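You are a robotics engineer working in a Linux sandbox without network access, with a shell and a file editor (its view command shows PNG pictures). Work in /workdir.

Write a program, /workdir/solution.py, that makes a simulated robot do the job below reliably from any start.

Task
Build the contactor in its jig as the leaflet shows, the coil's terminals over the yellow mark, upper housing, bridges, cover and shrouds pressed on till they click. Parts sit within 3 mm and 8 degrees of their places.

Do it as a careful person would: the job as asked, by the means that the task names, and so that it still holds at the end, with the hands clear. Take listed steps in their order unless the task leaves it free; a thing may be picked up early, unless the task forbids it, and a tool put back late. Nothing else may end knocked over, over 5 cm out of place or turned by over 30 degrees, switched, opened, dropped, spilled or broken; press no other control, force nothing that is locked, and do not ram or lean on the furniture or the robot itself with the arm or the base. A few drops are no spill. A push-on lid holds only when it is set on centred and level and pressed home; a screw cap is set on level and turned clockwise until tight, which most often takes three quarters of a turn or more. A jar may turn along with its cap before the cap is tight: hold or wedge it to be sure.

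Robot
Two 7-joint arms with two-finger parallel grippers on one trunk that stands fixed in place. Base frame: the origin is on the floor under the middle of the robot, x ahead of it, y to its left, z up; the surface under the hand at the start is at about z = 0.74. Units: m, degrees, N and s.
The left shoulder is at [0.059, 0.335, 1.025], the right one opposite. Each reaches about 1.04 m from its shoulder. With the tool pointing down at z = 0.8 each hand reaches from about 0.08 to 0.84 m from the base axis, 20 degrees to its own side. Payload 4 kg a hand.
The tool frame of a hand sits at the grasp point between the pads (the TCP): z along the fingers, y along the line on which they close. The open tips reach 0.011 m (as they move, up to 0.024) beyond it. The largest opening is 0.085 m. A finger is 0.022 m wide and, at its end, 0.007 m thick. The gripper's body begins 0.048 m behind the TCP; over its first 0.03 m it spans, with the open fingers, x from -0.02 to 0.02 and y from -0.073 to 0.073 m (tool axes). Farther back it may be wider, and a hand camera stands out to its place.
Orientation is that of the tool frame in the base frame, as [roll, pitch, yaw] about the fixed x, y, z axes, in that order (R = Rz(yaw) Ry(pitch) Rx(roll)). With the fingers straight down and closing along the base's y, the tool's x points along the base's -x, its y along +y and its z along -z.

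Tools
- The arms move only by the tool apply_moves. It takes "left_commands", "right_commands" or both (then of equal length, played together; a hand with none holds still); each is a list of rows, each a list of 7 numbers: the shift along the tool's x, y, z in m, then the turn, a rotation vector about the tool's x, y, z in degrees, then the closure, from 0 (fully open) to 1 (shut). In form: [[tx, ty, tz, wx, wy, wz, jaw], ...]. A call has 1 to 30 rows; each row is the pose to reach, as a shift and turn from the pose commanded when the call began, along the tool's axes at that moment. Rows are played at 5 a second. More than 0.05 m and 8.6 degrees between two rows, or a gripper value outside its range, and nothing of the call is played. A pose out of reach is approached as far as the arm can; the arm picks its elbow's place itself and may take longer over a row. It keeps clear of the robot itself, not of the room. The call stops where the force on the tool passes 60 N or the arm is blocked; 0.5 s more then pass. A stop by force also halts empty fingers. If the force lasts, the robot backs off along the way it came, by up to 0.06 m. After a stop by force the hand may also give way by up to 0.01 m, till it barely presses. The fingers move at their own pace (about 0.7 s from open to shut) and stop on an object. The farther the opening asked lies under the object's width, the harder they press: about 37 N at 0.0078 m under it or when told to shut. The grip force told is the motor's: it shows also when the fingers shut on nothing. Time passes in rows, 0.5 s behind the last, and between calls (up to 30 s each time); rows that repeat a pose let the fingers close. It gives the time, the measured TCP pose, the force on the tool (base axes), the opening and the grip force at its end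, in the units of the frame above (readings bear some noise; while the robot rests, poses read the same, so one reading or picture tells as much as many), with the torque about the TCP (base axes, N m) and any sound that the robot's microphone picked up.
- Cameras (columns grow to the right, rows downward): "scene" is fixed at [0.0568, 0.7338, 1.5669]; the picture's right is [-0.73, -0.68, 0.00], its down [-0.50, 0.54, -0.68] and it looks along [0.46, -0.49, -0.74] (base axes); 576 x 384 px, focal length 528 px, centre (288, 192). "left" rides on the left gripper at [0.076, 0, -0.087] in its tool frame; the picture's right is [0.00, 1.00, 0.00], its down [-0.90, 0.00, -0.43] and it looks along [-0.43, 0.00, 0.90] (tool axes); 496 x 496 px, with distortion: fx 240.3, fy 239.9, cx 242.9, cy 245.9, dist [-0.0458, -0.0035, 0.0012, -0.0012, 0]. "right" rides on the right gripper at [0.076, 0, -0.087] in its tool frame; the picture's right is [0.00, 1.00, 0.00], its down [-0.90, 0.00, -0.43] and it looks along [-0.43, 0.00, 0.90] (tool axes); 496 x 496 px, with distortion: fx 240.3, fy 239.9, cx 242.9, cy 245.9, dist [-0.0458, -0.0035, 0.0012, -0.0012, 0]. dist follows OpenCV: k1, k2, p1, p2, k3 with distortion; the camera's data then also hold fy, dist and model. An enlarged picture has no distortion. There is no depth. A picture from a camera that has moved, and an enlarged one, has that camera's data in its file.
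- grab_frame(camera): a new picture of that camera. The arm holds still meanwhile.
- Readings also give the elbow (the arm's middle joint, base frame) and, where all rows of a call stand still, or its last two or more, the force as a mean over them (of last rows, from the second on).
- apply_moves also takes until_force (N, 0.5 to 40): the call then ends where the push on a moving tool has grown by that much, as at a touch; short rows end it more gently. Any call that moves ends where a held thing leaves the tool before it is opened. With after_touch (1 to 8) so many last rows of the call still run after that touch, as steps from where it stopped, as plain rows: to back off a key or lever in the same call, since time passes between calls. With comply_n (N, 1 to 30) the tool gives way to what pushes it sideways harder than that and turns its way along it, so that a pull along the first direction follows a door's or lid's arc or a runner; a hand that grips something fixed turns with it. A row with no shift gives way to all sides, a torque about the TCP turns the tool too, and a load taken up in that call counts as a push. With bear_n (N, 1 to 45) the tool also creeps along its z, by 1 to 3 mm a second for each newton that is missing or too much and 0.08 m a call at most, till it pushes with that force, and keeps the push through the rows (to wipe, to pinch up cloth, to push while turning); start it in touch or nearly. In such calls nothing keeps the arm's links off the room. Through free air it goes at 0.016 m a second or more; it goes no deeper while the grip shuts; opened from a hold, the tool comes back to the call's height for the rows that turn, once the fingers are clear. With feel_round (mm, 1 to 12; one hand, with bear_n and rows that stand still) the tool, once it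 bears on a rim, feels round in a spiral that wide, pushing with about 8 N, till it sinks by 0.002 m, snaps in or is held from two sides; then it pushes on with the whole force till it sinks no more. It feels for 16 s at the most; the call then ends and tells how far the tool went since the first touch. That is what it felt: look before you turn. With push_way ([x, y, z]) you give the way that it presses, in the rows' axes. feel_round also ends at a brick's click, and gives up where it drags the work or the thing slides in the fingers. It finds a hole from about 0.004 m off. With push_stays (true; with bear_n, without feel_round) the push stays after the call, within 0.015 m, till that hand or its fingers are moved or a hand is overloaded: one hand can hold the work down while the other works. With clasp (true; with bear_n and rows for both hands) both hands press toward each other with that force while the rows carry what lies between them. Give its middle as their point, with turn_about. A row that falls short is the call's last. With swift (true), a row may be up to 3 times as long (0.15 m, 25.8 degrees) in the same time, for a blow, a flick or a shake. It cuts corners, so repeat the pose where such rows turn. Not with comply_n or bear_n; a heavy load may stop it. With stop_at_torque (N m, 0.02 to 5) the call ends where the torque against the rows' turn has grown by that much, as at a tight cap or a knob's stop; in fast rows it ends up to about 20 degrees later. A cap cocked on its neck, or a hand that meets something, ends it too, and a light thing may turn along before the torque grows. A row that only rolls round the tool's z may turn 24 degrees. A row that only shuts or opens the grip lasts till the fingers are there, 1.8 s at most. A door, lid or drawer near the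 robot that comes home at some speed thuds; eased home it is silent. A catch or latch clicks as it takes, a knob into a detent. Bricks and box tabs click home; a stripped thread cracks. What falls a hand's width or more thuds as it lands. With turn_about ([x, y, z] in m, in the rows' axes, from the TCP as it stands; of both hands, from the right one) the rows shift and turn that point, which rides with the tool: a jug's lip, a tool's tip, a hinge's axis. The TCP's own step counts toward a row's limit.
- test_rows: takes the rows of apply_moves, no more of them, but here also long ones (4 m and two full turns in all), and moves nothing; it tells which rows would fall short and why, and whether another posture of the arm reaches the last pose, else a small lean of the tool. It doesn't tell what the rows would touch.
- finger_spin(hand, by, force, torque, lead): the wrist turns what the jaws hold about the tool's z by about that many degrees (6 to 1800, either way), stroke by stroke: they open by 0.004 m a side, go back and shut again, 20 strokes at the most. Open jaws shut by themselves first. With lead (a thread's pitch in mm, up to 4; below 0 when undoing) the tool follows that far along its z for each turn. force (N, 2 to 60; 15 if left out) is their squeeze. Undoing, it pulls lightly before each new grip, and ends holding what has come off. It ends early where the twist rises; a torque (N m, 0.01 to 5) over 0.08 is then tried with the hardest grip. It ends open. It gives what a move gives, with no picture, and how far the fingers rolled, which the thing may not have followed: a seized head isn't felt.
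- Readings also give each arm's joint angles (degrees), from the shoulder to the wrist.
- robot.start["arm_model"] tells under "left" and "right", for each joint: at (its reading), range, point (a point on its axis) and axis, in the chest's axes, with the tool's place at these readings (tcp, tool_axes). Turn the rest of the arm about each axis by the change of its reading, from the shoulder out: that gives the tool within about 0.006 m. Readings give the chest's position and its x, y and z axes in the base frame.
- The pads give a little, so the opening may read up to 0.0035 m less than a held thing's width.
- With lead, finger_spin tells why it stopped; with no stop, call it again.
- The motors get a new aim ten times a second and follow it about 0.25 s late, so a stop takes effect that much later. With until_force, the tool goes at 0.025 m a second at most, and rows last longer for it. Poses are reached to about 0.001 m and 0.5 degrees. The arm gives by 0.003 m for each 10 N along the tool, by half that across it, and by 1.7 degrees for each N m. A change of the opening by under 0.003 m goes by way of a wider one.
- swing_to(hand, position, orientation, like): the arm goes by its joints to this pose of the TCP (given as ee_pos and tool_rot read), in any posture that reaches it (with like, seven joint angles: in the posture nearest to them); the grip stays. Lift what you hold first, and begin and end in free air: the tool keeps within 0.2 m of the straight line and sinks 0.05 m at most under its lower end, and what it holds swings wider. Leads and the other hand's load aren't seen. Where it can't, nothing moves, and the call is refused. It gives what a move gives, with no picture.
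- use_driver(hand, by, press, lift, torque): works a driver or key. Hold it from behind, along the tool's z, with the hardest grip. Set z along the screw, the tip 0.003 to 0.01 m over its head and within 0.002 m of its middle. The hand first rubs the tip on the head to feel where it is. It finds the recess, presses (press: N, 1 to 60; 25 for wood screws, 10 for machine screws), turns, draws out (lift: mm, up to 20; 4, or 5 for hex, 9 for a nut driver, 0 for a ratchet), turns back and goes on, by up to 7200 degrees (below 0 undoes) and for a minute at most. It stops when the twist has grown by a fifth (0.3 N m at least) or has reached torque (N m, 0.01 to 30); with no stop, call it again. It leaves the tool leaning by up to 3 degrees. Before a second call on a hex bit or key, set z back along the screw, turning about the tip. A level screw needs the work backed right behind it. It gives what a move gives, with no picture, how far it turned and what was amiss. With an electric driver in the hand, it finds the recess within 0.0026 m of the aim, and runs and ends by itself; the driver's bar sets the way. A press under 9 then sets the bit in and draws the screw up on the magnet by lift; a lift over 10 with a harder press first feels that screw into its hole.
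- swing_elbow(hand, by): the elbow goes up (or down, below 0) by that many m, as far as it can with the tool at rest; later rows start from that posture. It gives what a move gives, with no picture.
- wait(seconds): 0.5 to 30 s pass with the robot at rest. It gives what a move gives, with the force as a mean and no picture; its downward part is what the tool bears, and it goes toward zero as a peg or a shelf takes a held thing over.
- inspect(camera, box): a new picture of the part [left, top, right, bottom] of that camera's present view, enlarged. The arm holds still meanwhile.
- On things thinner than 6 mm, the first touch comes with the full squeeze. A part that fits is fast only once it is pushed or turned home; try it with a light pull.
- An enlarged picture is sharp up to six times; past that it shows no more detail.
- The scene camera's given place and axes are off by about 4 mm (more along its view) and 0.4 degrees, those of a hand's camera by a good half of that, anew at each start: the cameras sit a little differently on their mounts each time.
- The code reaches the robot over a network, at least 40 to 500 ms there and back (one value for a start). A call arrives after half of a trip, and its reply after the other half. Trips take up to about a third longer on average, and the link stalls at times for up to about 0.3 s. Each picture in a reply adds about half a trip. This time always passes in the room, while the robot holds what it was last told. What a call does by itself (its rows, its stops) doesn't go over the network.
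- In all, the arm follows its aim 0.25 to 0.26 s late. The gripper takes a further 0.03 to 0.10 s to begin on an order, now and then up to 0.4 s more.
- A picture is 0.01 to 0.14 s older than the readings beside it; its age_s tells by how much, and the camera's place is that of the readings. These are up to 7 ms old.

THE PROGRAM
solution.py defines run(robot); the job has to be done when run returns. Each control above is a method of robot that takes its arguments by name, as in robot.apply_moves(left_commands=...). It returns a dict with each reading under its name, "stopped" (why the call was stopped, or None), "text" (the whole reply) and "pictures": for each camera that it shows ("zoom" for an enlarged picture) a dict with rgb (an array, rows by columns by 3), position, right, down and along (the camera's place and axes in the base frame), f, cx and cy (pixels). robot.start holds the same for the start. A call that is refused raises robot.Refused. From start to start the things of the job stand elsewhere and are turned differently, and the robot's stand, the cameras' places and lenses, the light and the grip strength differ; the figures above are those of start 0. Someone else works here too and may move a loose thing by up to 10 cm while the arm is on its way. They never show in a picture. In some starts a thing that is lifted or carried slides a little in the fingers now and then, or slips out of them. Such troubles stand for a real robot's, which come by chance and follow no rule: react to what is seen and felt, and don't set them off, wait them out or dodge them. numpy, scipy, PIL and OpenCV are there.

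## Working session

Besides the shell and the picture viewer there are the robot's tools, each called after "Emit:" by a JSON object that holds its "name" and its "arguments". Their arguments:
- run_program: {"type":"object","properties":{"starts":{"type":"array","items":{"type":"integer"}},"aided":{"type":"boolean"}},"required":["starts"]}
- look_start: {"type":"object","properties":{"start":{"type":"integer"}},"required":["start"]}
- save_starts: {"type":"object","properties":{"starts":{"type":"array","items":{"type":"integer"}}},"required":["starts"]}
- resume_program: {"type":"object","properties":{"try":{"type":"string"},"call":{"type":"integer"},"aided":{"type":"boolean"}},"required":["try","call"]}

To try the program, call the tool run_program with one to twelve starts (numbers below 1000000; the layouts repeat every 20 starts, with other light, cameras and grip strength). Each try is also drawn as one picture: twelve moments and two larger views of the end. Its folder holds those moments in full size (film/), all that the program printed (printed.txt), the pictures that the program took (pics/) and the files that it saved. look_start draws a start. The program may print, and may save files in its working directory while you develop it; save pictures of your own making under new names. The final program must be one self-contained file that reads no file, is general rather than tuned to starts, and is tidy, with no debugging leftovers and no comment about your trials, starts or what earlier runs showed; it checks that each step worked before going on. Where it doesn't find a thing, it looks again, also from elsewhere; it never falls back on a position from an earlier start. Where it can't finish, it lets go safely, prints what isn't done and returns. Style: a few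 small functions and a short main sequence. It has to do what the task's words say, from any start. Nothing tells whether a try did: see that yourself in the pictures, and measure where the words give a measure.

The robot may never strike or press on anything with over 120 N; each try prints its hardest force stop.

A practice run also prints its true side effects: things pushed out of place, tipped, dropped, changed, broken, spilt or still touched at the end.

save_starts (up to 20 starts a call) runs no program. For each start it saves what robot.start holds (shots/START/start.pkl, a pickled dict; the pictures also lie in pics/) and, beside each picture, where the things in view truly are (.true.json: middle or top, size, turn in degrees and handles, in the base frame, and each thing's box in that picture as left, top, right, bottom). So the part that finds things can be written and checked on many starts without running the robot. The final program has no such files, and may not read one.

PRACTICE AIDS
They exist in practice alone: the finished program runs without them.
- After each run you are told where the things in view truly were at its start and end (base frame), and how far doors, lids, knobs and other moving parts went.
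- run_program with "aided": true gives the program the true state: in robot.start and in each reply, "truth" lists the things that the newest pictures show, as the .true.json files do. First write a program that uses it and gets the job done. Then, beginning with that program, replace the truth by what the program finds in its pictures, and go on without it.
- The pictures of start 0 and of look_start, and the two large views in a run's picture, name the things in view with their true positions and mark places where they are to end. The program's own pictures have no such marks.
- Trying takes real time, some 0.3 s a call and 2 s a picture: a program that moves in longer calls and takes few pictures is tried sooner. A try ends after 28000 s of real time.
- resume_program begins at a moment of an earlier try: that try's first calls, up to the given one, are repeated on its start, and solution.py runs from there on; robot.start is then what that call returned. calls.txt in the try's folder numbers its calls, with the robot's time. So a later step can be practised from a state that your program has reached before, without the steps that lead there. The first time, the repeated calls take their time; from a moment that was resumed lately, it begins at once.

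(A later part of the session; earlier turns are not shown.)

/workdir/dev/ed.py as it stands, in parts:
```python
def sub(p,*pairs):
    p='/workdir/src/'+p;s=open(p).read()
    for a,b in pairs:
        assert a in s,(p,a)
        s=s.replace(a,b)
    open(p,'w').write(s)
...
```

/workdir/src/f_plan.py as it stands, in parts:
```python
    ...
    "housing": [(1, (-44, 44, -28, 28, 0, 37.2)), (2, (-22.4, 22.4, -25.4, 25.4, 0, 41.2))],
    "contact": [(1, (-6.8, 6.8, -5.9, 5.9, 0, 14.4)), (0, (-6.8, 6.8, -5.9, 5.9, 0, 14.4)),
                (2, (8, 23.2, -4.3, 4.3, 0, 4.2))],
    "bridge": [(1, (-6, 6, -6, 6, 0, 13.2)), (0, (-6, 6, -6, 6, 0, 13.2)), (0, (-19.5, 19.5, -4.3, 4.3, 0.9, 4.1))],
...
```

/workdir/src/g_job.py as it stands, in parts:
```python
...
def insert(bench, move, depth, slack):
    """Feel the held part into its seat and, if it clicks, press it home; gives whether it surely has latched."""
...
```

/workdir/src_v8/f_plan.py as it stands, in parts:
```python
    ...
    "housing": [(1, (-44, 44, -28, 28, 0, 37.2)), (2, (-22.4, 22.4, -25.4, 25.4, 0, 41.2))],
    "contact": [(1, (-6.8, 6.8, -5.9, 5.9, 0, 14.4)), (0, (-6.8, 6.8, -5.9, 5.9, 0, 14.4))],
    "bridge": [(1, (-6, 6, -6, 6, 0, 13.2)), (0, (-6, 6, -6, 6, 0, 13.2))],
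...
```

```bash
cd /workdir; python - <<'E'
import sys; sys.path.insert(0,'dev')
from ed import sub
sub('f_plan.py', ('''(0, (-6.8, 6.8, -5.9, 5.9, 0, 14.4)),
                (2, (8, 23.2, -4.3, 4.3, 0, 4.2))],''', '''(0, (-6.8, 6.8, -5.9, 5.9, 0, 14.4))],'''))
E
./mk.sh final; python dev/unused.py; awk 'length>120' solution.py; wc solution.py; cat src/g_job.py
```

```text
unused defs ['run', '__init__', '__init__', '__init__', '__init__', '__init__', '__init__', '__init__']
unused attrs set()
undefined x top
undefined y top
undefined z top
undefined radius top
long fit 23
 1538  9752 76482 solution.py
# ------------------------------------------------------------------ handling

CLICKING = "housing", "bridge", "cover", "shroud"
NUDGES = (0, 0), (0, 1), (0, -1), (1, 0), (-1, 0), (2, 0), (-2, 0)


def screens_of(things):
    return [(thing.shape.boxes, thing.pose) for thing in things]


def between_pads(held, grasp):
    """A part's pose in the tool's axes, once the pads have turned it square and pushed it to their middle."""
    pinched = held @ grasp.centre
    square = twist([0, 0, 0, *turning(pinched[:3, 1], np.eye(3)[1])]) @ pinched
    return put(square, pinched[:3, 3] * [1, 0, 1]) @ inv(grasp.centre)


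def aside(view, a, b):
    """How far apart two things' middles are across a view."""
    return norm(np.cross(a.middle - b.middle, unit(a.middle - view.camera[:3, 3])))


def let_go(hand, gap=RELEASE):
    """Open the fingers a little and draw them back."""
    hand.set_opening(hand.width + gap)
    hand.load = NOTHING
    hand.slide(hand.pose @ frame(z=-40))


def holding(move):
    return len(move.hand.load) > 0 and move.hand.width > move.grasp.width - 4


def approach(bench, part, move):
    """Bring the open hand over a part and look whether it still lies there."""
    hand = bench.use(move.hand)
    top = carry(inv(move.hold), part.shape.corners)[:, 2].min()
    hand.opening = min(FULL, move.grasp.width + GAP)
    hand.travel(move.start @ move.hold @ frame(z=top - tip_reach(hand.opening) - 14), bench.things())
    view = hand.picture_of(part.middle, part.shape.radius + 8)
    screens = [(finger_boxes(hand.width), hand.pose), *screens_of(bench.things(but=part))]
    seen = Thing(part.name, *refine([view], part.shape, move.start, screens=screens))
    note("last look", seen.score, aside(view, seen, part))
    if seen.score < 0.35 or aside(view, seen, part) > 2:
        part.score = 0
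        raise Trouble("the %s is no longer where it was" % part.name)


def pick(bench, part, move):
    """Take a part and lift it."""
    hand, at = move.hand, move.start @ move.hold
    bench.tried.append(move.start @ move.grasp.centre)
    approach(bench, part, move)
    if not hand.slide(at, 6, until_force=6)["stopped"]:
        hand.settle(at, 0.6)
    move.held = between_pads(inv(hand.pose) @ move.start, move.grasp)
    if norm(between(at, hand.pose)[:3]) < 3:
        hand.set_opening(0)
    note("picked", hand.width, move.grasp.width, hand.force, between(at, hand.pose))
    if abs(hand.width - move.grasp.width) > 3.5:
        if hand.width < move.grasp.width:
            bench.misses.append(Thing(part.name, part.pose))
        let_go(hand, GAP * (hand.width < move.grasp.width + GAP - 2))
        raise Trouble("the fingers missed the %s" % part.name)
    bench.loose.remove(part)
    bench.move, hand.load = move, carry(move.held, lattice(part.shape.bounds, 8))
    move.strips = strips(move)
    if hand.slide(shifted(hand.pose, 24 * UP), 12)["stopped"]:
        raise Trouble("the %s was not lifted" % part.name)


def strips(move):
    """Strips of a picture of the held part, 20 mm long, that cross its edges the way that it could slide."""
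    hand, part = move.hand, Thing(move.grasp.name, move.hand.pose @ move.held)
    view = hand.picture_of(part.middle, part.shape.radius + 12)
    LOG[-1].update(held=move.held.tolist(), name=part.name, grip=move.grasp.width)
    points = carry(part.pose, part.shape.edges)
    useful = abs(part.shape.along @ move.held[1, :3]) > 0.6
    useful &= ~view.screened(points, [(finger_boxes(move.grasp.width), hand.pose), *screens_of([part])])
    points = carry(inv(view.camera), points[useful] if useful.any() else points)
    lines = view.pixels(points[:, None] + np.outer(np.linspace(-10, 10, 101), [0, 1, 0]))
    slope = norm(cv2.Sobel(view.blurred(0.25 * view.f / points[:, 2].mean()), -1, 0, 1), axis=2)
    return cv2.remap(slope / (slope + 0.04), np.float32(lines), None, cv2.INTER_LINEAR)


def check_grip(move):
    """Make sure that the part still lies in the fingers as it did when they shut."""
    if not holding(move):
        raise Trouble("the %s has slipped out" % move.grasp.name)
    match = cv2.matchTemplate(strips(move), move.strips[:, 40:61], cv2.TM_CCOEFF_NORMED)[0]
    note("in hand", move.hand.width, (match.argmax() - 40) / 5, match.max(), match[36:45].max())
    if match[35:46].max() < max(0.15, match.max() - 0.05):
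        raise Trouble("the %s has slid in the fingers" % move.grasp.name)


def set_down(bench, move):
    """Set the held part down at the move's goal."""
    hand = move.hand
    hand.travel(shifted(move.goal, 20 * UP) @ inv(move.held), bench.things())
    hand.slide(shifted(hand.pose, -32 * UP), 2, until_force=3)
    note("set down", between(move.goal, hand.pose @ move.held), hand.force)
    bench.loose.append(Thing(move.grasp.name, hand.pose @ move.held, 1))
    bench.loose[-1].tipped = bench.loose[-1].tilt > 10
    let_go(hand, GAP)


def ease_down(hand, seated, step=0.4):
    """Go down to a pose and a little past it, so softly that no catch is levered open; gives whether it clicked."""
    snaps = hand.heard.count("snap")
    hand.slide(shifted(seated, 1.5 * UP), step, until_force=min(6 * step, 5))
    for _ in range(120):
        note("   step", (hand.pose - seated)[:3, 3], hand.force)
        if hand.heard.count("snap") > snaps or hand.force[2] > 5.5 or (seated - hand.pose)[2, 3] > 3:
            break
        hand.slide(shifted(hand.pose, -0.5 * UP))
    return hand.heard.count("snap") > snaps


def insert(bench, move, depth, slack):
    """Feel the held part into its seat and, if it clicks, press it home; gives whether it surely has latched."""
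    hand, clicks = move.hand, move.grasp.name in CLICKING
    hand.travel(shifted(move.goal, (depth + 12) * UP) @ inv(move.held), bench.things())
    for nudge in NUDGES:
        check_grip(move)
        seated = move.goal @ inv(move.held) @ frame(*nudge)
        hand.settle(shifted(seated, (depth + 2) * UP), 0.3)
        clicked = ease_down(hand, seated, max(0.4, depth / 27))
        height = (hand.pose @ move.held - move.goal)[2, 3]
        note("down", nudge, between(move.goal, hand.pose @ move.held), hand.force)
        if height < slack and (clicked or not clicks):
            let_go(hand)
            return clicks and height < 3
        hand.slide(shifted(hand.pose, (depth + 6 - height) * UP), 10)
    raise Trouble("the %s does not go in" % move.grasp.name)


def hover(bench, part, tips, opening, height):
    """Bring a hand to a height over a place for its fingertips, in a part's axes; gives the hand and that pose."""
    hand = bench.nearest_hand(part.middle)
    hand.opening = opening
    tcp = tips + UP * tip_reach(opening)
    at = min((part.pose @ frame(*tcp, yaw, roll=180) for yaw in (0, 180)), key=hand.strain)
    hand.travel(shifted(at, height * UP), bench.things())
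    hand.settle(shifted(at, height * UP))
    return hand, at


def press(bench, part):
    """Press a part home: the housing held by its sides, any other with both fingertips on its top."""
    width, top = np.ptp(part.shape.bounds[1]), part.shape.bounds[2, 1]
    if part.name == "housing":
        hand, at = hover(bench, part, (0, 0, 26), width + GAP, 45)
        if not hand.slide(at, 2, until_force=3)["stopped"]:
            hand.settle(at, 0.3)
            hand.set_opening(0)
            ease_down(hand, at)
        let_go(hand, GAP)
    else:
        outward = -0.15 * between(part.pose, bench.built[0].pose)[0]  # clear of the cover
        hand, at = hover(bench, part, (outward, 0, top), width - 7, 10)
        ease_down(hand, shifted(at, -2 * UP))
        hand.settle(shifted(at, 12 * UP), 3)
    note("pressed", part)


def clear_spot(bench, hand, part):
    """A spot on a mat with room for the part, handy for the hand and near to the jig and the part."""
    spots = np.vstack([carry(mat.pose, lattice((-75, 75, -90, 95, 8, 8), 15)) for mat in bench.mats])
    room = -np.max([thing.depth_of(spots) for thing in bench.things(but=part) if thing.name != "mat"], axis=0)
    far = np.maximum(norm(spots - hand.shoulder, axis=1), 620)
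    far += (norm(spots - bench.built[0].middle, axis=1) + norm(spots - part.middle, axis=1)) / 4
    return spots[np.argmin(far / 5 - np.minimum(room, 70 + part.shape.radius))]


def rests(bench, hand, part):
    """Ways to set a part down, upright or on the way there and handy for the next grasp, as (cost, pose)."""
    shape, spot, goals = part.shape, clear_spot(bench, hand, part), []
    for (moves, up, useful), yaw in product(ladder(part.name), range(0, 360, 20)):
        settled = lying(shape, up, yaw, spot)
        cost = 150 * moves + min(effort(hand, settled, grasp, 56) for grasp in useful)
        for tipped in landings(shape, up, part.pose[2, :3]) if cost < np.inf else ():
            pose = settled @ twist([0, 0, 0, *turning(tipped, up)])
            lift = spot[2] - carry(pose, shape.corners)[:, 2].min()
            goals.append((cost + angle(up, tipped) / 2, shifted(pose, lift * UP)))
    return goals


def recover(bench):
    """After a mishap, set down what a hand still holds, or note where it lost the part."""
    move = bench.move
    if move is None or not len(move.hand.load):
        return
    hand, part = move.hand, Thing(move.grasp.name, move.hand.pose @ move.held)
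    bench.shaken = True
    if holding(move):
        hand.slide(shifted(hand.pose, 24 * UP), 12)
        move.goal = min(rests(bench, hand, part), key=lambda goal: goal[0] + effort(hand, goal[1], move.grasp, 56))[1]
        return set_down(bench, move)
    note("lost", part, hand.width)
    let_go(hand, move.grasp.width)
    back = (move.start - part.pose)[:2, 3]
    spot = part.pose[:2, 3] + unit(back) * min(norm(back), 50)  # the hand stops some way past where the part fell
    bench.loose.append(Thing(part.name, put(part.pose, [*spot, TABLE])))


# ------------------------------------------------------------------ the job

# The leaflet's steps: the part, what it sits on and where, how far it slides in, and the height under which it is in.
Step = namedtuple("Step", "name host place depth slack")
STEPS = [Step("core", "base", frame(z=5.2), 45, 2.6),
         Step("bobbin", "core", frame(z=9.9), 21, 6),
         Step("spring", "bobbin", frame(z=29.9), 3, 1.7),
         Step("armature", "bobbin", frame(z=23.9), 18, 3.5),
         Step("housing", "base", frame(z=46), 46, 7),
         *(Step("contact", "housing", frame(35 * side, y, 30.4, 90 + 90 * side), 6, 1.2)
           for y in (-17, 17, 0) for side in (1, -1)),
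         *(Step("bridge", "armature", frame(0, y, 45.3), 8, 7) for y in (0, -17, 17)),
         Step("cover", "housing", frame(z=37.2), 15, 7),
         *(Step("shroud", "housing", frame(35.3 * side, 0, 30.4), 12, 7) for side in (1, -1))]
TRIES = 14


def seat_for(bench, step):
    """Where a step's part belongs, by where the last look at the jig shows the part that it sits on."""
    jig, host = bench.built[0], next(thing for thing in bench.built if thing.name == step.host)
    if host is not jig:
        seen = refine(bench.last_look, host.shape, host.pose, CLOSE[2:], screens_of(bench.things()), confined(UP))[0]
        note("host", host.name, between(host.pose, seen))
        if norm(between(host.pose, seen)) < 4:
            host.pose = seen
    seat = host.pose @ step.place
    if step.name in ("bobbin", "armature"):  # these must pass both their loose host and the housings
        return shifted(seat, 0.4 * (jig.pose - seat)[:3, 3] * [1, 1, 0])
    return seat


def sits(part, seat):
    """Whether a part is within 2.5 mm and 7 degrees of a seat."""
    turn = min(norm(between(goal, part.pose)[3:]) for goal in alike(part.name, seat))
    near = norm(part.middle - Thing(part.name, seat).middle) < 2.5
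    return near and (part.tilt if part.shape.turns > 2 else turn) < 7


def shows(views, part, screens):
    """Whether pictures show a part where it is thought to be."""
    seen, level = (judged(views, part.name, part.pose, CLOSE, screens, stiffness) for stiffness in (FREE, confined(UP)))
    note("placed", part.name, seen.score, between(part.pose, seen.pose))
    return any(fit.score > max(0.33, seen.score - 0.03) and sits(fit, part.pose) for fit in (seen, level))


def check_seats(bench, hand, parts):
    """Look at the work; those of the parts that are not in their places count as loose, and their steps as open."""
    top = [*bench.built[0].pose[:2, 3], bench.built[-1].middle[2] - 5]
    bench.last_look = bench.look_at(hand, np.array(top), 56)
    LOG[-1].update(seat=bench.built[-1].pose.tolist(), name=bench.built[-1].name)
    for part in parts:
        if not shows(bench.last_look, part, screens_of(bench.things(but=part))):
            print("The %s does not seem to sit in its place." % part.name)
            bench.built.remove(part)
            bench.loose.append(part)
            bench.todo.insert(0, part.step)


def review(bench, hand):
    """After a mishap, check the parts that lie open on top of the work and have no catch."""
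    exposed = [part for part in bench.built[1:] if part.name == bench.built[-1].name and part.name not in CLICKING]
    if exposed:
        check_seats(bench, hand, exposed)
    bench.shaken = False


def open_catches(bench):
    """How many of the fitted parts that click have not been heard to, or have been heard to pop open again."""
    heard = "".join(hand.heard for hand in bench.hands)
    return sum(part.name in CLICKING for part in bench.built) - heard.count("snap") + heard.count("pop")


def relatch(bench):
    """While a catch is open, press on those parts that click and can be reached."""
    covered = any(part.name == "cover" for part in bench.built)
    for part in bench.built:
        if open_catches(bench) > 0 and part.name in CLICKING and not (covered and part.name == "bridge"):
            attempt(press, bench, part)


def finish_step(bench, hand, seat, sure):
    """Count the next step's part as fitted and, unless a click or a close look has shown that, check it."""
    part = Thing(bench.todo[0].name, seat, 1)
    part.step = bench.todo.pop(0)
    bench.built.append(part)
    check_seats(bench, hand, [] if sure else [part])
    relatch(bench)


def fit(bench, step):
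    """Fetch a step's part and fit it, or else set it down so that the next grasp can."""
    recover(bench)
    seat, part = seat_for(bench, step), bench.locate(step.name)
    hand = bench.nearest_hand(part.middle)
    if sits(part, seat):
        if part.name in CLICKING:
            press(bench, part)
        bench.loose.remove(part)
        return finish_step(bench, hand, seat, True)
    if bench.shaken and norm((part.middle - bench.built[0].middle)[:2]) > 60:
        review(bench, hand)
        if bench.todo[0] is not step:
            return
    direct = not bench.shaken and plan(bench, hand, part, [(0, goal) for goal in alike(part.name, seat)], 40)
    move = direct or plan(bench, hand, part, rests(bench, hand, part), 42)
    note("plan", bool(direct), move and (move.hand.side, move.cost, move.grasp.width, carry(move.hold, [UP * tip_reach(move.grasp.width)]), angle(move.hold[:3, 2], -UP), angle(move.goal[:3, 2], UP)))
    part.failures += 1
    if move is None:
        raise Trouble("there is no room to grasp the %s" % part.name)
    pick(bench, part, move)
    if direct:
        finish_step(bench, hand, seat, insert(bench, move, step.depth, step.slack))
    else:
        set_down(bench, move)


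def attempt(action, bench, *arguments):
    """Do something and tell what goes wrong, so that the hands can let go and get clear whatever it is."""
    try:
        action(bench, *arguments)
    except Exception as trouble:
        note("TB", "" if isinstance(trouble, Trouble) else __import__("traceback").format_exc())
        print("Trouble:", trouble)


def prepare(bench):
    tiles, wide = bench.survey()
    bench.find_furniture(tiles, wide)
    for hand in bench.hands[::-1]:
        bench.calibrate(bench.use(hand), tiles)
    bench.refit_mats(tiles)
    bench.take_stock(tiles)
    note(bench.built, [between(MOUNT, h.mount) for h in bench.hands], [(p.name, p.score) for p in bench.loose])


def build(bench):
    prepare(bench)
    tries = Counter()
    while bench.todo and tries[len(bench.todo)] < TRIES and bench.vain_searches < len(SURVEYS):
        if not tries[len(bench.todo)]:
            note("==", len(bench.built) - 1, bench.todo[0].name, CLOCK[0])
            bench.tried = []
        tries[len(bench.todo)] += 1
        attempt(fit, bench, bench.todo[0])


def clear_away(bench):
    for hand in bench.hands:
        hand.park(bench.things())


def run(robot):
    bench = Bench(robot, STEPS)
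    for action in build, recover, clear_away:
        attempt(action, bench)
    if bench.todo:
        print("Not fitted:", ", ".join(step.name for step in bench.todo))
    if open_catches(bench) > 0:
        print("A catch has not been heard to click.")
    elif not bench.todo:
        print("The contactor is built.")
```

```bash
cd /workdir; cat src/e_bench.py src/f_plan.py
```

```text
# ------------------------------------------------------------------ the bench

# The loose parts: how many there are, how far they may lie tilted, and the least score of a close look.
Kind = namedtuple("Kind", "count tilt score")
KIT = {"core": Kind(1, 18, 0.32), "bobbin": Kind(1, 18, 0.32), "spring": Kind(1, 30, 0.44),
       "armature": Kind(1, 18, 0.32), "housing": Kind(1, 18, 0.35), "contact": Kind(6, 180, 0.34),
       "bridge": Kind(3, 60, 0.38), "cover": Kind(1, 18, 0.4), "shroud": Kind(2, 18, 0.37)}

WHOLE_TABLE = lattice((260, 900, -620, 620, TABLE, TABLE), 40)
SURVEYS = 0, -90, 70  # how far the pictures of the table are moved after each search in vain
# Views of the jig: the hand's turn and lean, and where the jig is in the tool's axes.
CALIBRATION = [(-90, 0, (10, 85, 120)), (-90, 0, (10, -85, 120)), (-30, 0, (40, 0, 290)), (0, 18, (-10, 0, 110)),
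               (0, 0, (110, 0, 110)), (90, 0, (10, 85, 120)), (90, 0, (10, -85, 120)), (90, 22, (70, 20, 130))]


class Bench:
    """What stands on the table, as far as the hands have seen it."""

    def __init__(self, robot, steps):
        self.hands, self.move = [Hand(robot, "left"), Hand(robot, "right")], None
        self.todo, self.shaken, self.vain_searches = list(steps), False, 0
        self.leaflet, self.mats, self.built, self.loose = None, [], [], []
        self.last_look, self.misses, self.tried = [], [], []

    def things(self, but=None):
        return [thing for thing in [self.leaflet, *self.mats, *self.built, *self.loose] if thing and thing is not but]

    def use(self, hand):
        """Get the other hand out of this one's way."""
        for other in self.hands:
            if other is not hand:
                other.park(self.things())
        return hand

    def tile(self, hand, x, y):
        """A picture of a patch of the table from above the leaflet's height."""
        point = np.array([x, y, TABLE])
        poses = hand.vantage(point, [(52, 0, 315)], self.things(), headings=range(-60, 61, 20))
        return [hand.view_from(pose, point, 160, self.things()) for pose in poses]

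    def survey(self):
        """Pictures of the whole table, and one wide picture of the far side from each hand."""
        tiles, wide, offset = [], [], SURVEYS[self.vain_searches]
        for hand in self.hands:
            self.use(hand)
            for row, y in enumerate((525, 315, 105)):
                for x in (360, 560, 760)[::(-1) ** row]:
                    tiles += self.tile(hand, x + offset, (y + offset) * hand.sign)
            wide.append(hand.picture([0, 0, 496, 496]))
        return tiles, wide

    def find_furniture(self, tiles, wide):
        def facing(roll, step):
            return np.array([frame(yaw=yaw, roll=roll) for yaw in np.arange(-116, -63, step)])

        places = lattice((550, 950, -400, 400, TABLE, TABLE), 25)
        pose = scan_large(wide, "leaflet", facing(60.5, 2), places, 5)[0].pose
        self.leaflet = judged(wide, "leaflet", pose, (12, 9, 6, 4, 3), stiffness=confined(pose[2, :3]))
        mats = scan_large(tiles, "mat", facing(0, 2), lattice((375, 750, -500, 500, TABLE, TABLE), 25), 4)
        for mat in mats[0], next(mat for mat in mats if norm(mat.middle - mats[0].middle) > 300):
            self.mats.append(judged(tiles, "mat", mat.pose, (6, 4, 3, 2), stiffness=confined(UP)))
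        places = lattice((400, 720, -280, 280, TABLE, TABLE), 40)
        self.built = scan(tiles, "base", places, 0, False, 3)[:1]

    def calibrate(self, hand, tiles):
        """Look at the jig from several sides and heights, to learn how the hand's camera sits on its mount."""
        jig = self.built[0]
        views = [tile for tile in tiles if tile.hand is hand and tile.off_middle([jig.middle]) < 0.9]
        ahead = bearing(jig.middle - hand.shoulder)
        for turn, lean, spot in CALIBRATION:
            headings = ahead + turn * hand.sign + np.array([-15, 0, 15])
            for pose in hand.vantage(jig.middle, [spot], self.things(), (lean, lean + 8, lean + 16), headings):
                views.append(hand.view_from(pose, jig.middle, 90, self.things()))
        self.built[0] = calibrate(hand, views, jig)

    def refit_mats(self, tiles):
        for mat in self.mats:
            fits = [refine(tiles, mat.shape, mat.pose @ frame(*way), (4, 3, 2, 1.5), stiffness=confined(UP))
                    for way in lattice((-5, 5, -5, 5, 0, 0), 5)]
            mat.pose = max(fits, key=lambda fit: fit[1])[0]

    def on_table(self, places):
        """Those of the places on the table that nothing known stands on."""
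        return places[np.all([thing.depth_of(places + 10 * UP) < (-12 if thing.name == "leaflet" else 10)
                              for thing in self.things() if thing.name != "mat"], axis=0)]

    def on_work(self):
        """Places on the jig and on what is built in it."""
        points = carry(self.built[0].pose, lattice((-72, 72, -48, 48, -2, 110), (24, 24, 4)))
        solid = np.any([thing.hull_depth_of(points) > -1 for thing in self.built], axis=0)
        return points[solid & ~np.roll(solid, -1)]

    def stands_free(self, part):
        """Whether a part seems to lie clear of the known things."""
        return all(thing.depth_of(part.column).max() < -3 for thing in [self.leaflet, *self.built, *self.loose])

    def twins(self, part):
        """The fitted parts of the same kind."""
        return [thing for thing in self.built if thing.name == part.name]

    def is_possible(self, part):
        """Whether a part is neither a fitted one of its kind, nor sunk in the work, nor where grasps found nothing."""
        sunk = np.max([thing.hull_depth_of(carry(part.pose, part.shape.edges)) for thing in self.built], axis=0) > 2
        fitted = any(twin.depth_of([part.middle]) > 0 for twin in self.twins(part))
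        misses = sum(miss.name == part.name and norm(miss.middle - part.middle) < 6 for miss in self.misses)
        return sunk.mean() < 0.25 and not fitted and misses < 3

    def doubtful(self, part):
        """Whether the letters of a mat's label, or a fitted part of the same kind, could pass for this part."""
        spots = [carry(inv(mat.pose), [part.middle])[0] for mat in self.mats]
        on_label = any(abs(x) < 62 and abs(y + 130) < 10 for x, y, _ in spots)
        return (on_label and part.name in ("core", "spring", "shroud")
                or any(twin.depth_of(part.column).max() > -5 for twin in self.twins(part)))

    def candidates(self, tiles, names, places, tipped=False):
        """Parts of these names that seem to lie at the places, the likeliest first; if tipped, on any face."""
        screens = [(self.leaflet.shape.hull, self.leaflet.pose)]
        passes = [(tiles, False)]
        if tipped:  # a label's rims and letters would pass for parts that lie on their sides
            labels = [carry(mat.pose, lattice((-62, 62, -138, -123, 8, 8), 200)) for mat in self.mats]
            passes.append(([tile.painted_over(labels) for tile in tiles], True))
        found = [Thing(name, part.pose, part.score, tipped) for name, (views, any_face) in product(names, passes)
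                 for part in scan(views, name, places, KIT[name].tilt, any_face, 10 + 4 * KIT[name].count, screens)]
        likely = [part for part in found if part.score > 0.4]
        return sorted(likely, key=lambda part: self.doubtful(part) / 6 - part.score)

    def take_stock(self, tiles):
        """Find the loose parts, the plainest to see first."""
        for names in ("armature", "bobbin", "cover", "housing"), ("bridge", "contact", "spring", "shroud"), ("core",):
            for part in self.candidates(tiles, names, self.on_table(WHOLE_TABLE)):
                known = sum(other.name == part.name for other in self.loose)
                if known < KIT[part.name].count and self.stands_free(part):
                    self.loose.append(part)

    def look_at(self, hand, point, radius):
        """Two close pictures of a ball around a point, from different sides."""
        for farther in np.array([1, 1.5, 2.2]) * max(1, radius / 60):
            poses = hand.vantage(point, [(15, 65, 85 * farther), (70, -60, 90 * farther)], self.things())
            if poses:
                return [hand.view_from(pose, point, radius, self.things()) for pose in poses]
        raise Trouble("the %s hand finds no place to look from" % hand.side)

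    def nearest_hand(self, point):
        return self.use(min(self.hands, key=lambda hand: norm(point - hand.shoulder)))

    def measure(self, part):
        """Correct a part's pose by a close look; gives whether it is there."""
        views = self.look_at(self.nearest_hand(part.middle), part.middle, part.shape.radius + 18)
        seen = pin_down(views, part, KIT[part.name].tilt, self.mats, self.twins(part))
        note("close", part, seen)
        there = seen.score > KIT[part.name].score and self.is_possible(seen)
        if there:
            part.pose, part.score = seen.pose, seen.score
            self.loose = [part] + [other for other in self.loose
                                   if other is not part and part.depth_of(other.column).max() < 0]
        return there

    def haunts(self, point):
        """Tiles, places and a test for a missing part: around a point, on the free table, on the work, anywhere."""
        if point is not None:
            places = lattice((-120, 120, -120, 120, TABLE, TABLE), 40) + point * [1, 1, 0]
            yield self.tile(self.nearest_hand(point), *point[:2]), self.on_table(places), self.stands_free
        tiles = self.survey()[0]
        yield tiles, self.on_table(WHOLE_TABLE), self.stands_free
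        yield tiles, self.on_work(), self.is_possible
        yield tiles, WHOLE_TABLE, self.is_possible

    def search(self, name, point):
        """Find a missing part, however it lies."""
        for tiles, places, plausible in self.haunts(point):
            tried = []
            note("search", name, point, len(tiles), len(places))
            for part in self.candidates(tiles, [name], places, True):
                if len(tried) < 4 and plausible(part) and all(norm(part.middle - spot) > 12 for spot in tried):
                    tried.append(part.middle)
                    if self.measure(part):
                        return part
        self.vain_searches += 1
        raise Trouble("no %s is to be seen" % name)

    def locate(self, name):
        """A loose part of this name, measured closely: one that was lost, else the nearest to the jig."""
        def turn_of(part):
            return part.failures * 1000 + norm(part.middle - self.built[0].middle) if part.score > 0 else 0

        part = min((part for part in self.loose if part.name == name), key=turn_of, default=None)
        if part is None:
            return self.search(name, None)
        if part.score > 0 and self.measure(part):
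            return part
        self.loose.remove(part)
        return self.search(name, part.middle)


# ------------------------------------------------------------------ grasps

# For each part, the axes along which the fingers may close, each with the box that they then pinch.
GRIPS = {
    "core": [(1, (-6.7, 6.7, -6.7, 6.7, 0, 29.5)), (0, (-25.8, 25.8, -6.7, 6.7, 0, 29.5))],
    "bobbin": [(1, (-13.2, 13.2, -23.1, 21, 17, 29.8)), (0, (-17.9, 17.9, -16.9, 16.9, 0, 29.8))],
    "spring": [(1, (-5, 5, -12.4, 12.4, 0, 12)), (2, (-12.4, 12.4, -12.4, 12.4, 0, 12))],
    "armature": [(1, (-4.5, 4.5, -21.8, 21.8, 31.6, 45.3)), (0, (-4.5, 4.5, -4.8, 4.8, 31.6, 45.3)),
                 (0, (-25.6, 25.6, -6.5, 6.5, 0.3, 26.6)), (1, (-25.6, 25.6, -6.5, 6.5, 0.3, 26.6))],
    "housing": [(1, (-44, 44, -28, 28, 0, 37.2)), (2, (-22.4, 22.4, -25.4, 25.4, 0, 41.2))],
    "contact": [(1, (-6.8, 6.8, -5.9, 5.9, 0, 14.4)), (0, (-6.8, 6.8, -5.9, 5.9, 0, 14.4))],
    "bridge": [(1, (-6, 6, -6, 6, 0, 13.2)), (0, (-6, 6, -6, 6, 0, 13.2)), (0, (-19.5, 19.5, -4.3, 4.3, 0.9, 4.1))],
    "cover": [(1, (-26.3, 26.3, -27.8, 27.8, 0, 21.8)), (0, (-26.3, 26.3, -27.8, 27.8, 0, 21.8))],
    "shroud": [(1, (-8, 8, -27.9, 27.9, 13, 22.7)), (0, (-8, 8, -27.9, 27.9, 18.4, 22.7))],
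}
GAP, RELEASE = 11, 5


class Grasp:
    """A way to turn the tool against a part, and the places on its faces where the fingers may then pinch it."""

    def __init__(self, name, axis, box, sign, pitch):
        box, across = np.reshape(box, (3, 2)), sign * np.eye(3)[axis]
        along = twist([0, 0, 0, *across * pitch])[:3, :3] @ (-UP if axis < 2 else np.eye(3)[0])
        self.name, self.width = name, np.ptp(box[axis])
        self.centre = frame(*box.mean(1))
        self.centre[:3, :3] = np.c_[np.cross(across, along), across, along]
        self.face = carry(inv(self.centre), lattice(box, np.where(across, 1e4, 1)))

    @cached_property
    def holds(self):
        """Tool poses in the part's axes that pinch nothing else of it, and a cost for each."""
        x, _, z = self.face.T
        tips = lattice((-12, 12, 0, 0, z.min() + 4, min(z.max() + 2, z.min() + 25)), (3, 1, 1.2))
        area = ((abs(x - tips[:, :1]) < 10.5) & (z < tips[:, 2:] - 1)).sum(1) / 2.3
        poses = np.array([self.centre @ frame(*tip - UP * tip_reach(self.width)) for tip in tips])
        shape = SHAPES[self.name]
        room = -depth_in(carry(poses, hand_points(self.width + 3)).reshape(-1, 3), shape.hull)
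        room = room.reshape(len(poses), -1).min(1)
        pierced = depth_in(carry(inv(poses), shape.edges).reshape(-1, 3), finger_boxes(self.width + 3)) > 0
        good = (area > 25) & (room > 0.6) & ~pierced.reshape(len(poses), -1).any(1)
        return poses[good], 600 / area[good] + 0.5 * abs(tips[good, 0]) + 9 / np.minimum(room[good], 1.5) - 6

    def slant(self, pose, lean):
        """A cost for how the tool slants with the part at a pose; infinite where it leans by more than so much."""
        at = pose @ self.centre
        leaning, roll = angle(at[:3, 2], -UP), abs(at[2, 1])
        return leaning / 5 + 20 * roll + 200 * max(0, roll - 0.5) if leaning <= lean and roll < 0.7 else np.inf

    def crowding(self, pose, gap, things):
        """A cost for each hold, by the room that the open and the shut hand have with the part at a pose."""
        points = np.vstack([hand_points(self.width + gap), finger_points(self.width)])
        room = clearance(carry(pose @ self.holds[0], points), things, 4)
        return np.where(room > 0.6, 9 / np.maximum(room, 0.6) - 2.25, np.inf)


@cache
def grasps(name):
    return [Grasp(name, axis, box, sign, pitch) for axis, box in GRIPS[name]
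            for sign in (1, -1) for pitch in np.arange(0, 360, 7.5)]


class Move:
    """A hand takes a part, seen as lying at the start, by a hold and sets it at a goal."""

    def __init__(self, hand, grasp, hold, start, goal, cost):
        self.hand, self.grasp, self.hold, self.start, self.goal, self.cost = hand, grasp, hold, start, goal, cost


def alike(name, pose):
    """The poses in which a part looks the same."""
    return [pose @ frame(yaw=yaw) for yaw in np.arange(0, 360, 360 / SHAPES[name].turns)]


def effort(hand, pose, grasp, lean):
    """A cost for the arm's posture and the tool's slant with a part at a pose."""
    at, slant = pose @ grasp.centre @ frame(z=-20), grasp.slant(pose, lean)
    return slant if slant == np.inf else slant + max(hand.strain(at), hand.strain(shifted(at, 55 * UP)))


def plan(bench, hand, part, goals, lean):
    """The cheapest move of a part to one of the goals, given as (cost, pose), unlike those tried before; or None."""
    def repeats(at):
        return sum(norm(between(at, tried)) < 20 for tried in bench.tried)

    best, things = Move(hand, None, None, None, None, np.inf), bench.things(but=part)
    options = [(effort(hand, start, grasp, 56) + 25 * repeats(start @ grasp.centre), start, grasp)
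               for start, grasp in product(alike(part.name, part.pose)[:6], grasps(part.name))]
    for first, start, grasp in sorted(options, key=lambda option: option[0]):
        if first >= best.cost or not len(grasp.holds[0]):
            continue
        ends = [(extra + effort(hand, goal, grasp, lean), goal) for extra, goal in goals]
        ends.sort(key=lambda end: end[0])
        if first + ends[0][0] + grasp.holds[1].min() < best.cost:
            taking = first + grasp.holds[1] + grasp.crowding(start, GAP, things)
            for last, goal in ends[:8]:
                if last + taking.min() < best.cost:
                    costs = last + taking + grasp.crowding(goal, RELEASE, things)
                    if costs.min() < best.cost:
                        best = Move(hand, grasp, grasp.holds[0][costs.argmin()], start, goal, costs.min())
    return best if best.grasp else None


def lying(shape, up, yaw, spot):
    """The pose of a shape that lies on a spot with a direction up."""
    pose = frame(yaw=yaw) @ raised(up)
    return shifted(pose, spot - [*carry(pose, [shape.middle])[0, :2], carry(pose, shape.corners)[:, 2].min()])


def landings(shape, up, now):
    """Directions up, tipped toward the present one, from which a shape that is let go settles with the first up."""
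    for tip in (0, 10, 20) if angle(up, now) > 25 else (0,):
        tipped, less, more = (twist([0, 0, 0, *unit(turning(up, now)) * (tip + by)])[:3, :3] @ up for by in (0, 7, 8))
        if tip == 0 or shape.height(more) > shape.height(less):
            yield tipped


@cache
def ladder(name):
    """The ways that a part can lie: how many moves stand it up, the direction up, and the grasps for the first move."""
    def free(grasp, up, lean):
        pose = lying(shape, up, 0, TABLE * UP)
        return grasp.slant(pose, lean) < np.inf and len(grasp.holds[0]) > 0 and grasp.crowding(pose, GAP, []) < np.inf

    shape = SHAPES[name]
    rungs = [(0, UP, [grasp for grasp in grasps(name) if np.any(free(grasp, UP, 20))])]
    for moves in (1, 2, 3):
        better = [up for _, up, _ in rungs]
        for up in shape.ups[(shape.ups @ np.transpose(better)).max(1) < 0.999]:
            goals = [tipped for goal in better for tipped in landings(shape, goal, up)]
            useful = [grasp for grasp in grasps(name) if np.any(taken := free(grasp, up, 53))
                      and any(np.any(taken & free(grasp, goal, 42)) for goal in goals)]
            rungs += [(moves, up, useful)] if useful else []
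    return rungs
```

```bash
cd /workdir; cat src/d_hand.py; cat dev/main.py
```

```text
# ------------------------------------------------------------------ hands

MOUNT = frame(76, 0, -86.5, yaw=90, roll=-25.49)
FULL = 85.0
NOTHING = np.zeros((0, 3))
EASY_JOINTS = [0, 5, 0, 100, 0, 75, 0]
# An arm with its elbow up: shoulder to wrist, the wrist's bend (below 0 backward), its last joint, and all its roll.
Posture = namedtuple("Posture", "stretch bend turn roll")


def tip_reach(opening):
    """How far the fingertips reach beyond the TCP."""
    return np.sqrt(57.15 ** 2 - (opening / 2 - 5.2) ** 2) - 32.8


def finger_boxes(opening):
    """The fingertips, and with room to spare the rest of the fingers, in the tool's axes."""
    y, z = opening / 2, tip_reach(opening)
    return np.reshape(both((-11, 11, y, y + 7, z - 7, z)) + both((-11, 11, y, y + 14, z - 38, z - 8))
                      + both((-21, 21, 0, min(y + 36, 76), -45, z - 38)), (-1, 3, 2))


def finger_points(opening):
    steps = [(2.4, 3.5, 7)] * 2 + [(5.5, 7, 6)] * 2
    return np.vstack([lattice(box, step) for box, step in zip(finger_boxes(opening), steps)])


def hand_points(opening):
    """Points that outline a hand, in the tool's axes."""
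    body = [(-24, 24, -77, 77, -90, -43), (-66, 50, -48, 48, -210, -76), (50, 107, -22, 22, -125, -75),
            (30, 88, -50, 50, -170, -118)]
    return np.vstack([finger_points(opening), *(lattice(box, 14) for box in finger_boxes(opening)[4:]),
                      *(lattice(box, 24) for box in body)])


def clearance(points, things, enough=20):
    """The least distance of each set of points from the table and the things, as far as it is under enough."""
    flat = points.reshape(-1, 3)
    room = np.minimum(flat[:, 2] - TABLE, enough)
    for thing in things:
        corners = carry(thing.pose, thing.shape.corners)
        near = np.flatnonzero(flat[:, 2] < corners[:, 2].max() + enough)
        near = near[((flat[near] > corners.min(0) - enough) & (flat[near] < corners.max(0) + enough)).all(1)]
        room[near] = np.minimum(room[near], -thing.hull_depth_of(flat[near]))
    return room.reshape(points.shape[:-1]).min(-1)


def state_of(pose):
    """A tool pose as position, heading and lean."""
    lean = turning(-UP, pose[:3, 2])
    return np.r_[pose[:3, 3], bearing((twist([0, 0, 0, *-lean]) @ pose)[:3, 0]), lean]


class Hand:
    """One arm with its gripper and camera."""

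    def __init__(self, robot, side):
        self.robot, self.side = robot, side
        self.sign = 1 if side == "left" else -1
        self.shoulder = np.array([60, 335 * self.sign, 1025])
        self.rest = put(tool(self.sign * 30), (330, self.sign * 540, 1050))
        self.mount, self.lens = MOUNT, robot.start["pictures"][side]
        pixels = self.lens["rgb"].reshape(-1, 3)
        self.white = np.median(pixels[pixels[:, 1] >= np.percentile(pixels[:, 1], 60)], axis=0)
        self.opening = FULL
        self.load, self.heard = NOTHING, ""
        self.read(robot.start)

    def read(self, reply):
        roll, pitch, yaw = reply[self.side + "_tool_rot"]
        self.pose = frame(*np.multiply(reply[self.side + "_ee_pos"], 1000), yaw, pitch, roll)
        self.width = reply[self.side + "_gripper_width"] * 1000
        self.force = np.array(reply[self.side + "_ft_force"])
        self.joints = reply[self.side + "_joint angles"]
        self.roll = -self.sign * (self.joints[4] + self.joints[6])
        self.heard += reply.get("heard") or ""
        return reply

    def wrist(self, pose):
        return pose[:3, 3] - 309.5 * pose[:3, 2] - self.shoulder

    def across(self, pose):
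        """The level axis about which a lean of the tool bends the wrist further."""
        return unit(np.cross(UP, self.wrist(pose)))

    def posture(self, pose):
        stretch, across = norm(self.wrist(pose)), self.across(pose)
        drop = np.degrees(np.arccos(np.clip((stretch ** 2 + 314.3 ** 2 - 420.8 ** 2) / (628.6 * stretch), -1, 1)))
        forearm = twist([0, 0, 0, *across * drop])[:3, :3] @ unit(self.wrist(pose))
        swivel = pose[:3, 2] @ np.c_[np.cross(across, forearm), across]
        way = 1 if abs(bearing(swivel)) < 100 else -1
        turn = bearing(way * forearm @ pose[:3, :3])
        return Posture(stretch, way * angle(forearm, pose[:3, 2]), turn, turn - bearing(way * swivel))

    def strain(self, pose):
        """A cost for poses near the arm's limits; infinite beyond them."""
        stretch, bend, turn, roll = self.posture(pose)
        if not (255 < stretch < 726 and 18 < abs(bend) < 110 and abs(turn) < 160):
            return np.inf
        return max(0, stretch - 700) / 4 + max(0, abs(turn) - 110, abs(roll) - 110) / 3 + max(0, 35 - bend) / 2

    def play(self, poses, step=45, **options):
        """Go through the poses in rows of at most a step, with the present opening."""
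        while True:
            path = [pose for a, b in zip([self.pose, *poses], poses) for pose in stepped(a, b, step)]
            rows = [[*(between(self.pose, pose) / [1000, 1000, 1000, 1, 1, 1]).tolist(), 1 - self.opening / FULL]
                    for pose in path[:30]]
            reply = self.read(self.robot.apply_moves(**{self.side + "_commands": rows}, **options))
            poses = path[30:]
            if reply["stopped"] or not poses:
                return reply

    def slide(self, goal, step=30, **options):
        """Go straight to a pose near by."""
        return self.play([goal], step, **options)

    def settle(self, goal, within=0.4):
        """Correct the pose in damped steps, since the joints stick and overshoot."""
        for _ in range(8):
            way = between(self.pose, goal)
            if norm((goal - self.pose)[:2, 3]) < within and norm(way[:3]) < 1.5 and norm(way[3:]) < 0.6:
                break
            self.slide(self.pose @ twist(way * (0.9 if norm(way[:3]) > 2.5 else 0.45)))

    def set_opening(self, opening):
        self.opening = float(np.clip(opening, 0, FULL))
        return self.play([self.pose])

    def ends(self, goal):
        """The states (position, heading, lean) now and at a goal, turning the way that the wrist allows."""
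        def overrun(ends):
            rolls = [self.posture(self.pose_of(state)).roll for state in np.linspace(*ends, 40)]
            return round(abs(np.unwrap([self.roll, *rolls], period=360)[-1] - rolls[-1]))

        ends = np.array([state_of(self.pose), state_of(goal)])
        ends[1, 3] = ends[0, 3] + wrap(ends[1, 3] - ends[0, 3])
        return min((ends + np.outer([0, turn], np.eye(7)[3]) for turn in (0, 360, -360)), key=overrun)

    def within_reach(self, pose):
        """The pose, drawn in or out till the arm reaches it."""
        wrist = self.wrist(pose)
        level = np.sqrt(max(np.clip(norm(wrist), 255, 728) ** 2 - wrist[2] ** 2, 1))
        return shifted(pose, np.r_[unit(wrist[:2]) * level - wrist[:2], 0])

    def pose_of(self, state):
        return self.within_reach(put(tool(state[3], state[4:]), state[:3]))

    def eased(self, state, bend, points, room, things):
        """A state leant till the wrist has so much bend, and raised till the hand's points have so much room."""
        while self.posture(self.pose_of(state)).bend < bend:
            state[4:] += 2 * self.across(self.pose_of(state))
        while clearance(carry(self.pose_of(state), points), things) < room:
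            state[2] += 8
            if state[2] > 1150:
                raise Trouble("no free way for the %s hand" % self.side)
        return state

    def route(self, goal, things):
        """Poses that lead to the goal over the things in the way; with a load, as low as is safe."""
        def divided(a, b):
            count = max(norm((b - a)[:3]) / pace, (abs(b - a)[3] + norm((b - a)[4:])) / 7, 0.1)
            return np.linspace(a, b, int(np.ceil(count)) + 1)

        points = np.vstack([hand_points(max(self.opening, self.width)), self.load])
        pace = 25 if len(self.load) else 35
        ends, bends = self.ends(goal), [self.posture(pose).bend for pose in (self.pose, goal)]
        states = divided(*ends)
        if len(self.load):
            states[:, 2] = ends[:, 2].min()
        for state in states[1:-1]:
            far = norm((ends - state) * [1, 1, 0, 2, 2, 2, 2], axis=1)
            state[:] = self.eased(state, min(35, *(bends + far / 8)), points, min(17, *far), things)
        states[[0, -1], 2] = ends[:, 2]
        states[:, 2] = maximum_filter1d(states[:, 2], 3)
        corners = [ends[0], *states, ends[1]]
        return [self.pose_of(state) for a, b in zip(corners, corners[1:]) if norm(b - a) > 0.5
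                for state in divided(a, b)[1:]]

    def head_for(self, goal, things):
        """Follow a route; gives how far the goal is still off."""
        stopped = self.play(self.route(goal, things) + [goal])["stopped"]
        if stopped:
            raise Trouble("the %s hand was stopped (%s)" % (self.side, stopped))
        return norm(between(self.pose, goal))

    def untangle(self, things):
        """Rise, and swing by the joints to the place of rest, into an easy posture."""
        high = shifted(self.pose, UP * (self.rest - self.pose)[2, 3])
        self.play([self.within_reach(high)])
        self.head_for(put(self.rest, (high + self.rest)[:3, 3] / 2), things)
        note("untangle", self.side, np.array(self.joints), self.pose[:3, 3])
        if self.pose[2, 3] > self.rest[2, 3] - 80:
            with suppress(self.robot.Refused):
                self.read(self.robot.swing_to(hand=self.side, position=(self.rest[:3, 3] / 1000).tolist(),
                                              orientation=[180, 0, self.sign * 30], like=EASY_JOINTS))
        note("untangled", self.side, np.array(self.joints), self.pose[:3, 3])

    def travel(self, goal, things, within=8):
        """Go to a pose, mending a wrist that is bent backward, an elbow that has strayed or an arm that is stuck."""
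        if self.joints[5] < 0 and not len(self.load):
            self.untangle(things)
        self.head_for(goal, things)
        roomy = not len(self.load) and clearance(carry(self.pose, hand_points(FULL)), things, 40) > 35
        if roomy and abs(self.joints[2]) > 35:
            self.read(self.robot.swing_elbow(hand=self.side, by=0.3))
            note("swung", between(self.pose, goal), self.joints[2])
        if norm(between(self.pose, goal)) > 8 and self.head_for(goal, things) > within:
            self.untangle(things)
            if self.head_for(goal, things) > within:
                raise Trouble("the %s hand did not get there" % self.side)

    def park(self, things):
        if norm(between(self.pose, self.rest)) > 20:
            self.travel(self.rest, things, 100)

    def picture(self, box):
        """An enlarged picture of a box of the camera's view."""
        box = [int(np.clip(edge, 0, 496)) for edge in box]
        reply = self.robot.inspect(camera=self.side, box=box)
        self.heard += reply.get("heard") or ""
        return View(self, reply["pictures"]["zoom"])

    def picture_of(self, point, radius):
        """An enlarged picture of a ball around a point."""
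        x, y, z = carry(inv(self.pose @ self.mount), [point])[0]
        spread = 1 + self.lens["dist"][0] * (x * x + y * y) / z ** 2
        u, v = self.lens["cx"] + self.lens["f"] * spread * x / z, self.lens["cy"] + self.lens["f"] * spread * y / z
        half = max(42, self.lens["f"] * radius * norm([x, y, z]) / z ** 2)
        return self.picture([u - half, v - half, u + half, v + half])

    def view_from(self, pose, point, radius, things):
        """Go to a pose, or as near as the arm gets, and picture a ball around a point."""
        self.travel(pose, things, 100)
        return self.picture_of(point, radius)

    def vantage(self, point, spots, things, leans=(0, 12, 24), headings=range(0, 360, 20)):
        """The handiest tool poses, all turned alike, that have the point at the given spots of the tool frame."""
        outward = unit(np.cross(point - self.shoulder, UP))
        options = []
        for heading, lean in product(headings, {*leans, *np.negative(leans)}):
            turned = tool(heading, outward * lean)
            poses = [put(turned, point - turned[:3, :3] @ spot) for spot in spots]
            swing = abs(self.posture(poses[0]).roll - self.roll)
            options.append((max(map(self.strain, poses)) + abs(lean) + swing / 15, poses))
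        for cost, poses in sorted(options, key=lambda option: option[0]):
            if cost < np.inf and all(clearance(carry(pose, hand_points(FULL)), things) > 15 for pose in poses):
                return poses
        return []




import json,time,os
np.set_printoptions(precision=1,suppress=True,linewidth=200)
LOG=[];CLOCK=[0];TRUTH=[None];_vi=View.__init__
def _v(s,hand,pic):
    _vi(s,hand,pic);LOG.append(dict(side=hand.side,tool=hand.pose.tolist(),mount=hand.mount.tolist(),width=hand.width,white=hand.white.tolist(),truth=TRUTH[0],things=[(t.name,t.pose.tolist(),float(t.score),k) for k,L in enumerate((B[0].leaflet and [B[0].leaflet]+B[0].mats or [],B[0].built,B[0].loose)) for t in L]))
View.__init__=_v
Thing.__repr__=lambda t:f"<{t.name} {t.score:.2f} ({t.middle[0]:.1f} {t.middle[1]:.1f} {t.middle[2]:.1f}) yaw {bearing(t.pose[:3,0]):.1f} tilt {t.tilt:.1f}>"
def _f(x):
    if isinstance(x,(float,np.floating)): return f'{x:.2f}'
    if isinstance(x,(tuple,list)): return '('+' '.join(map(_f,x))+')'
    return str(x).replace('\n',' ')
NOTES=None
def note(*a): _pr(f'#{len(LOG)}',*map(_f,a),flush=True,file=NOTES)
_pr=print;B=[None]
def print(*a): _pr(*a,file=NOTES,flush=True);_pr(f'step {len(B[0].built)-1} #{len(LOG)}',*a)
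_rd=Hand.read;_bi=Bench.__init__;_run=run
def _read(s,r):
    CLOCK[0]=r.get('clock')
    if r.get('heard') or (r.get('stopped') and 'as was asked' not in r['stopped']): note('!',CLOCK[0],r.get('heard'),(r.get('stopped') or '')[:90])
    return _rd(s,r)
Hand.read=_read
def _init(s,*r): B[0]=s;_bi(s,*r)
Bench.__init__=_init
def run(robot):
    global NOTES
    NOTES=open('notes.txt','w');_in=robot.inspect;t0=time.time()
    def ins(**k):
        r=_in(**k);TRUTH[0]=r.get('truth')
        if r.get('heard'): note('! inspect',r['heard'])
        return r
    robot.inspect=ins
    try: _run(robot)
    finally:
        note('real',time.time()-t0,'cpu',time.process_time(),'MB',__import__('resource').getrusage(0).ru_maxrss//1000);json.dump(dict(log=LOG),open('log.json','w'))
_tv=Hand.travel
def _travel(s,goal,*a):
    try: _tv(s,goal,*a)
    except Trouble:
        note('FELL SHORT',between(s.pose,goal),np.array(s.joints),s.posture(goal),goal[:3,3],LAST[0]);raise
Hand.travel=_travel
LAST=[None];_pl=Hand.play
def _play(s,poses,*a,**o):
    r=_pl(s,poses,*a,**o);LAST[0]=r['text'][:400];return r
Hand.play=_play
```

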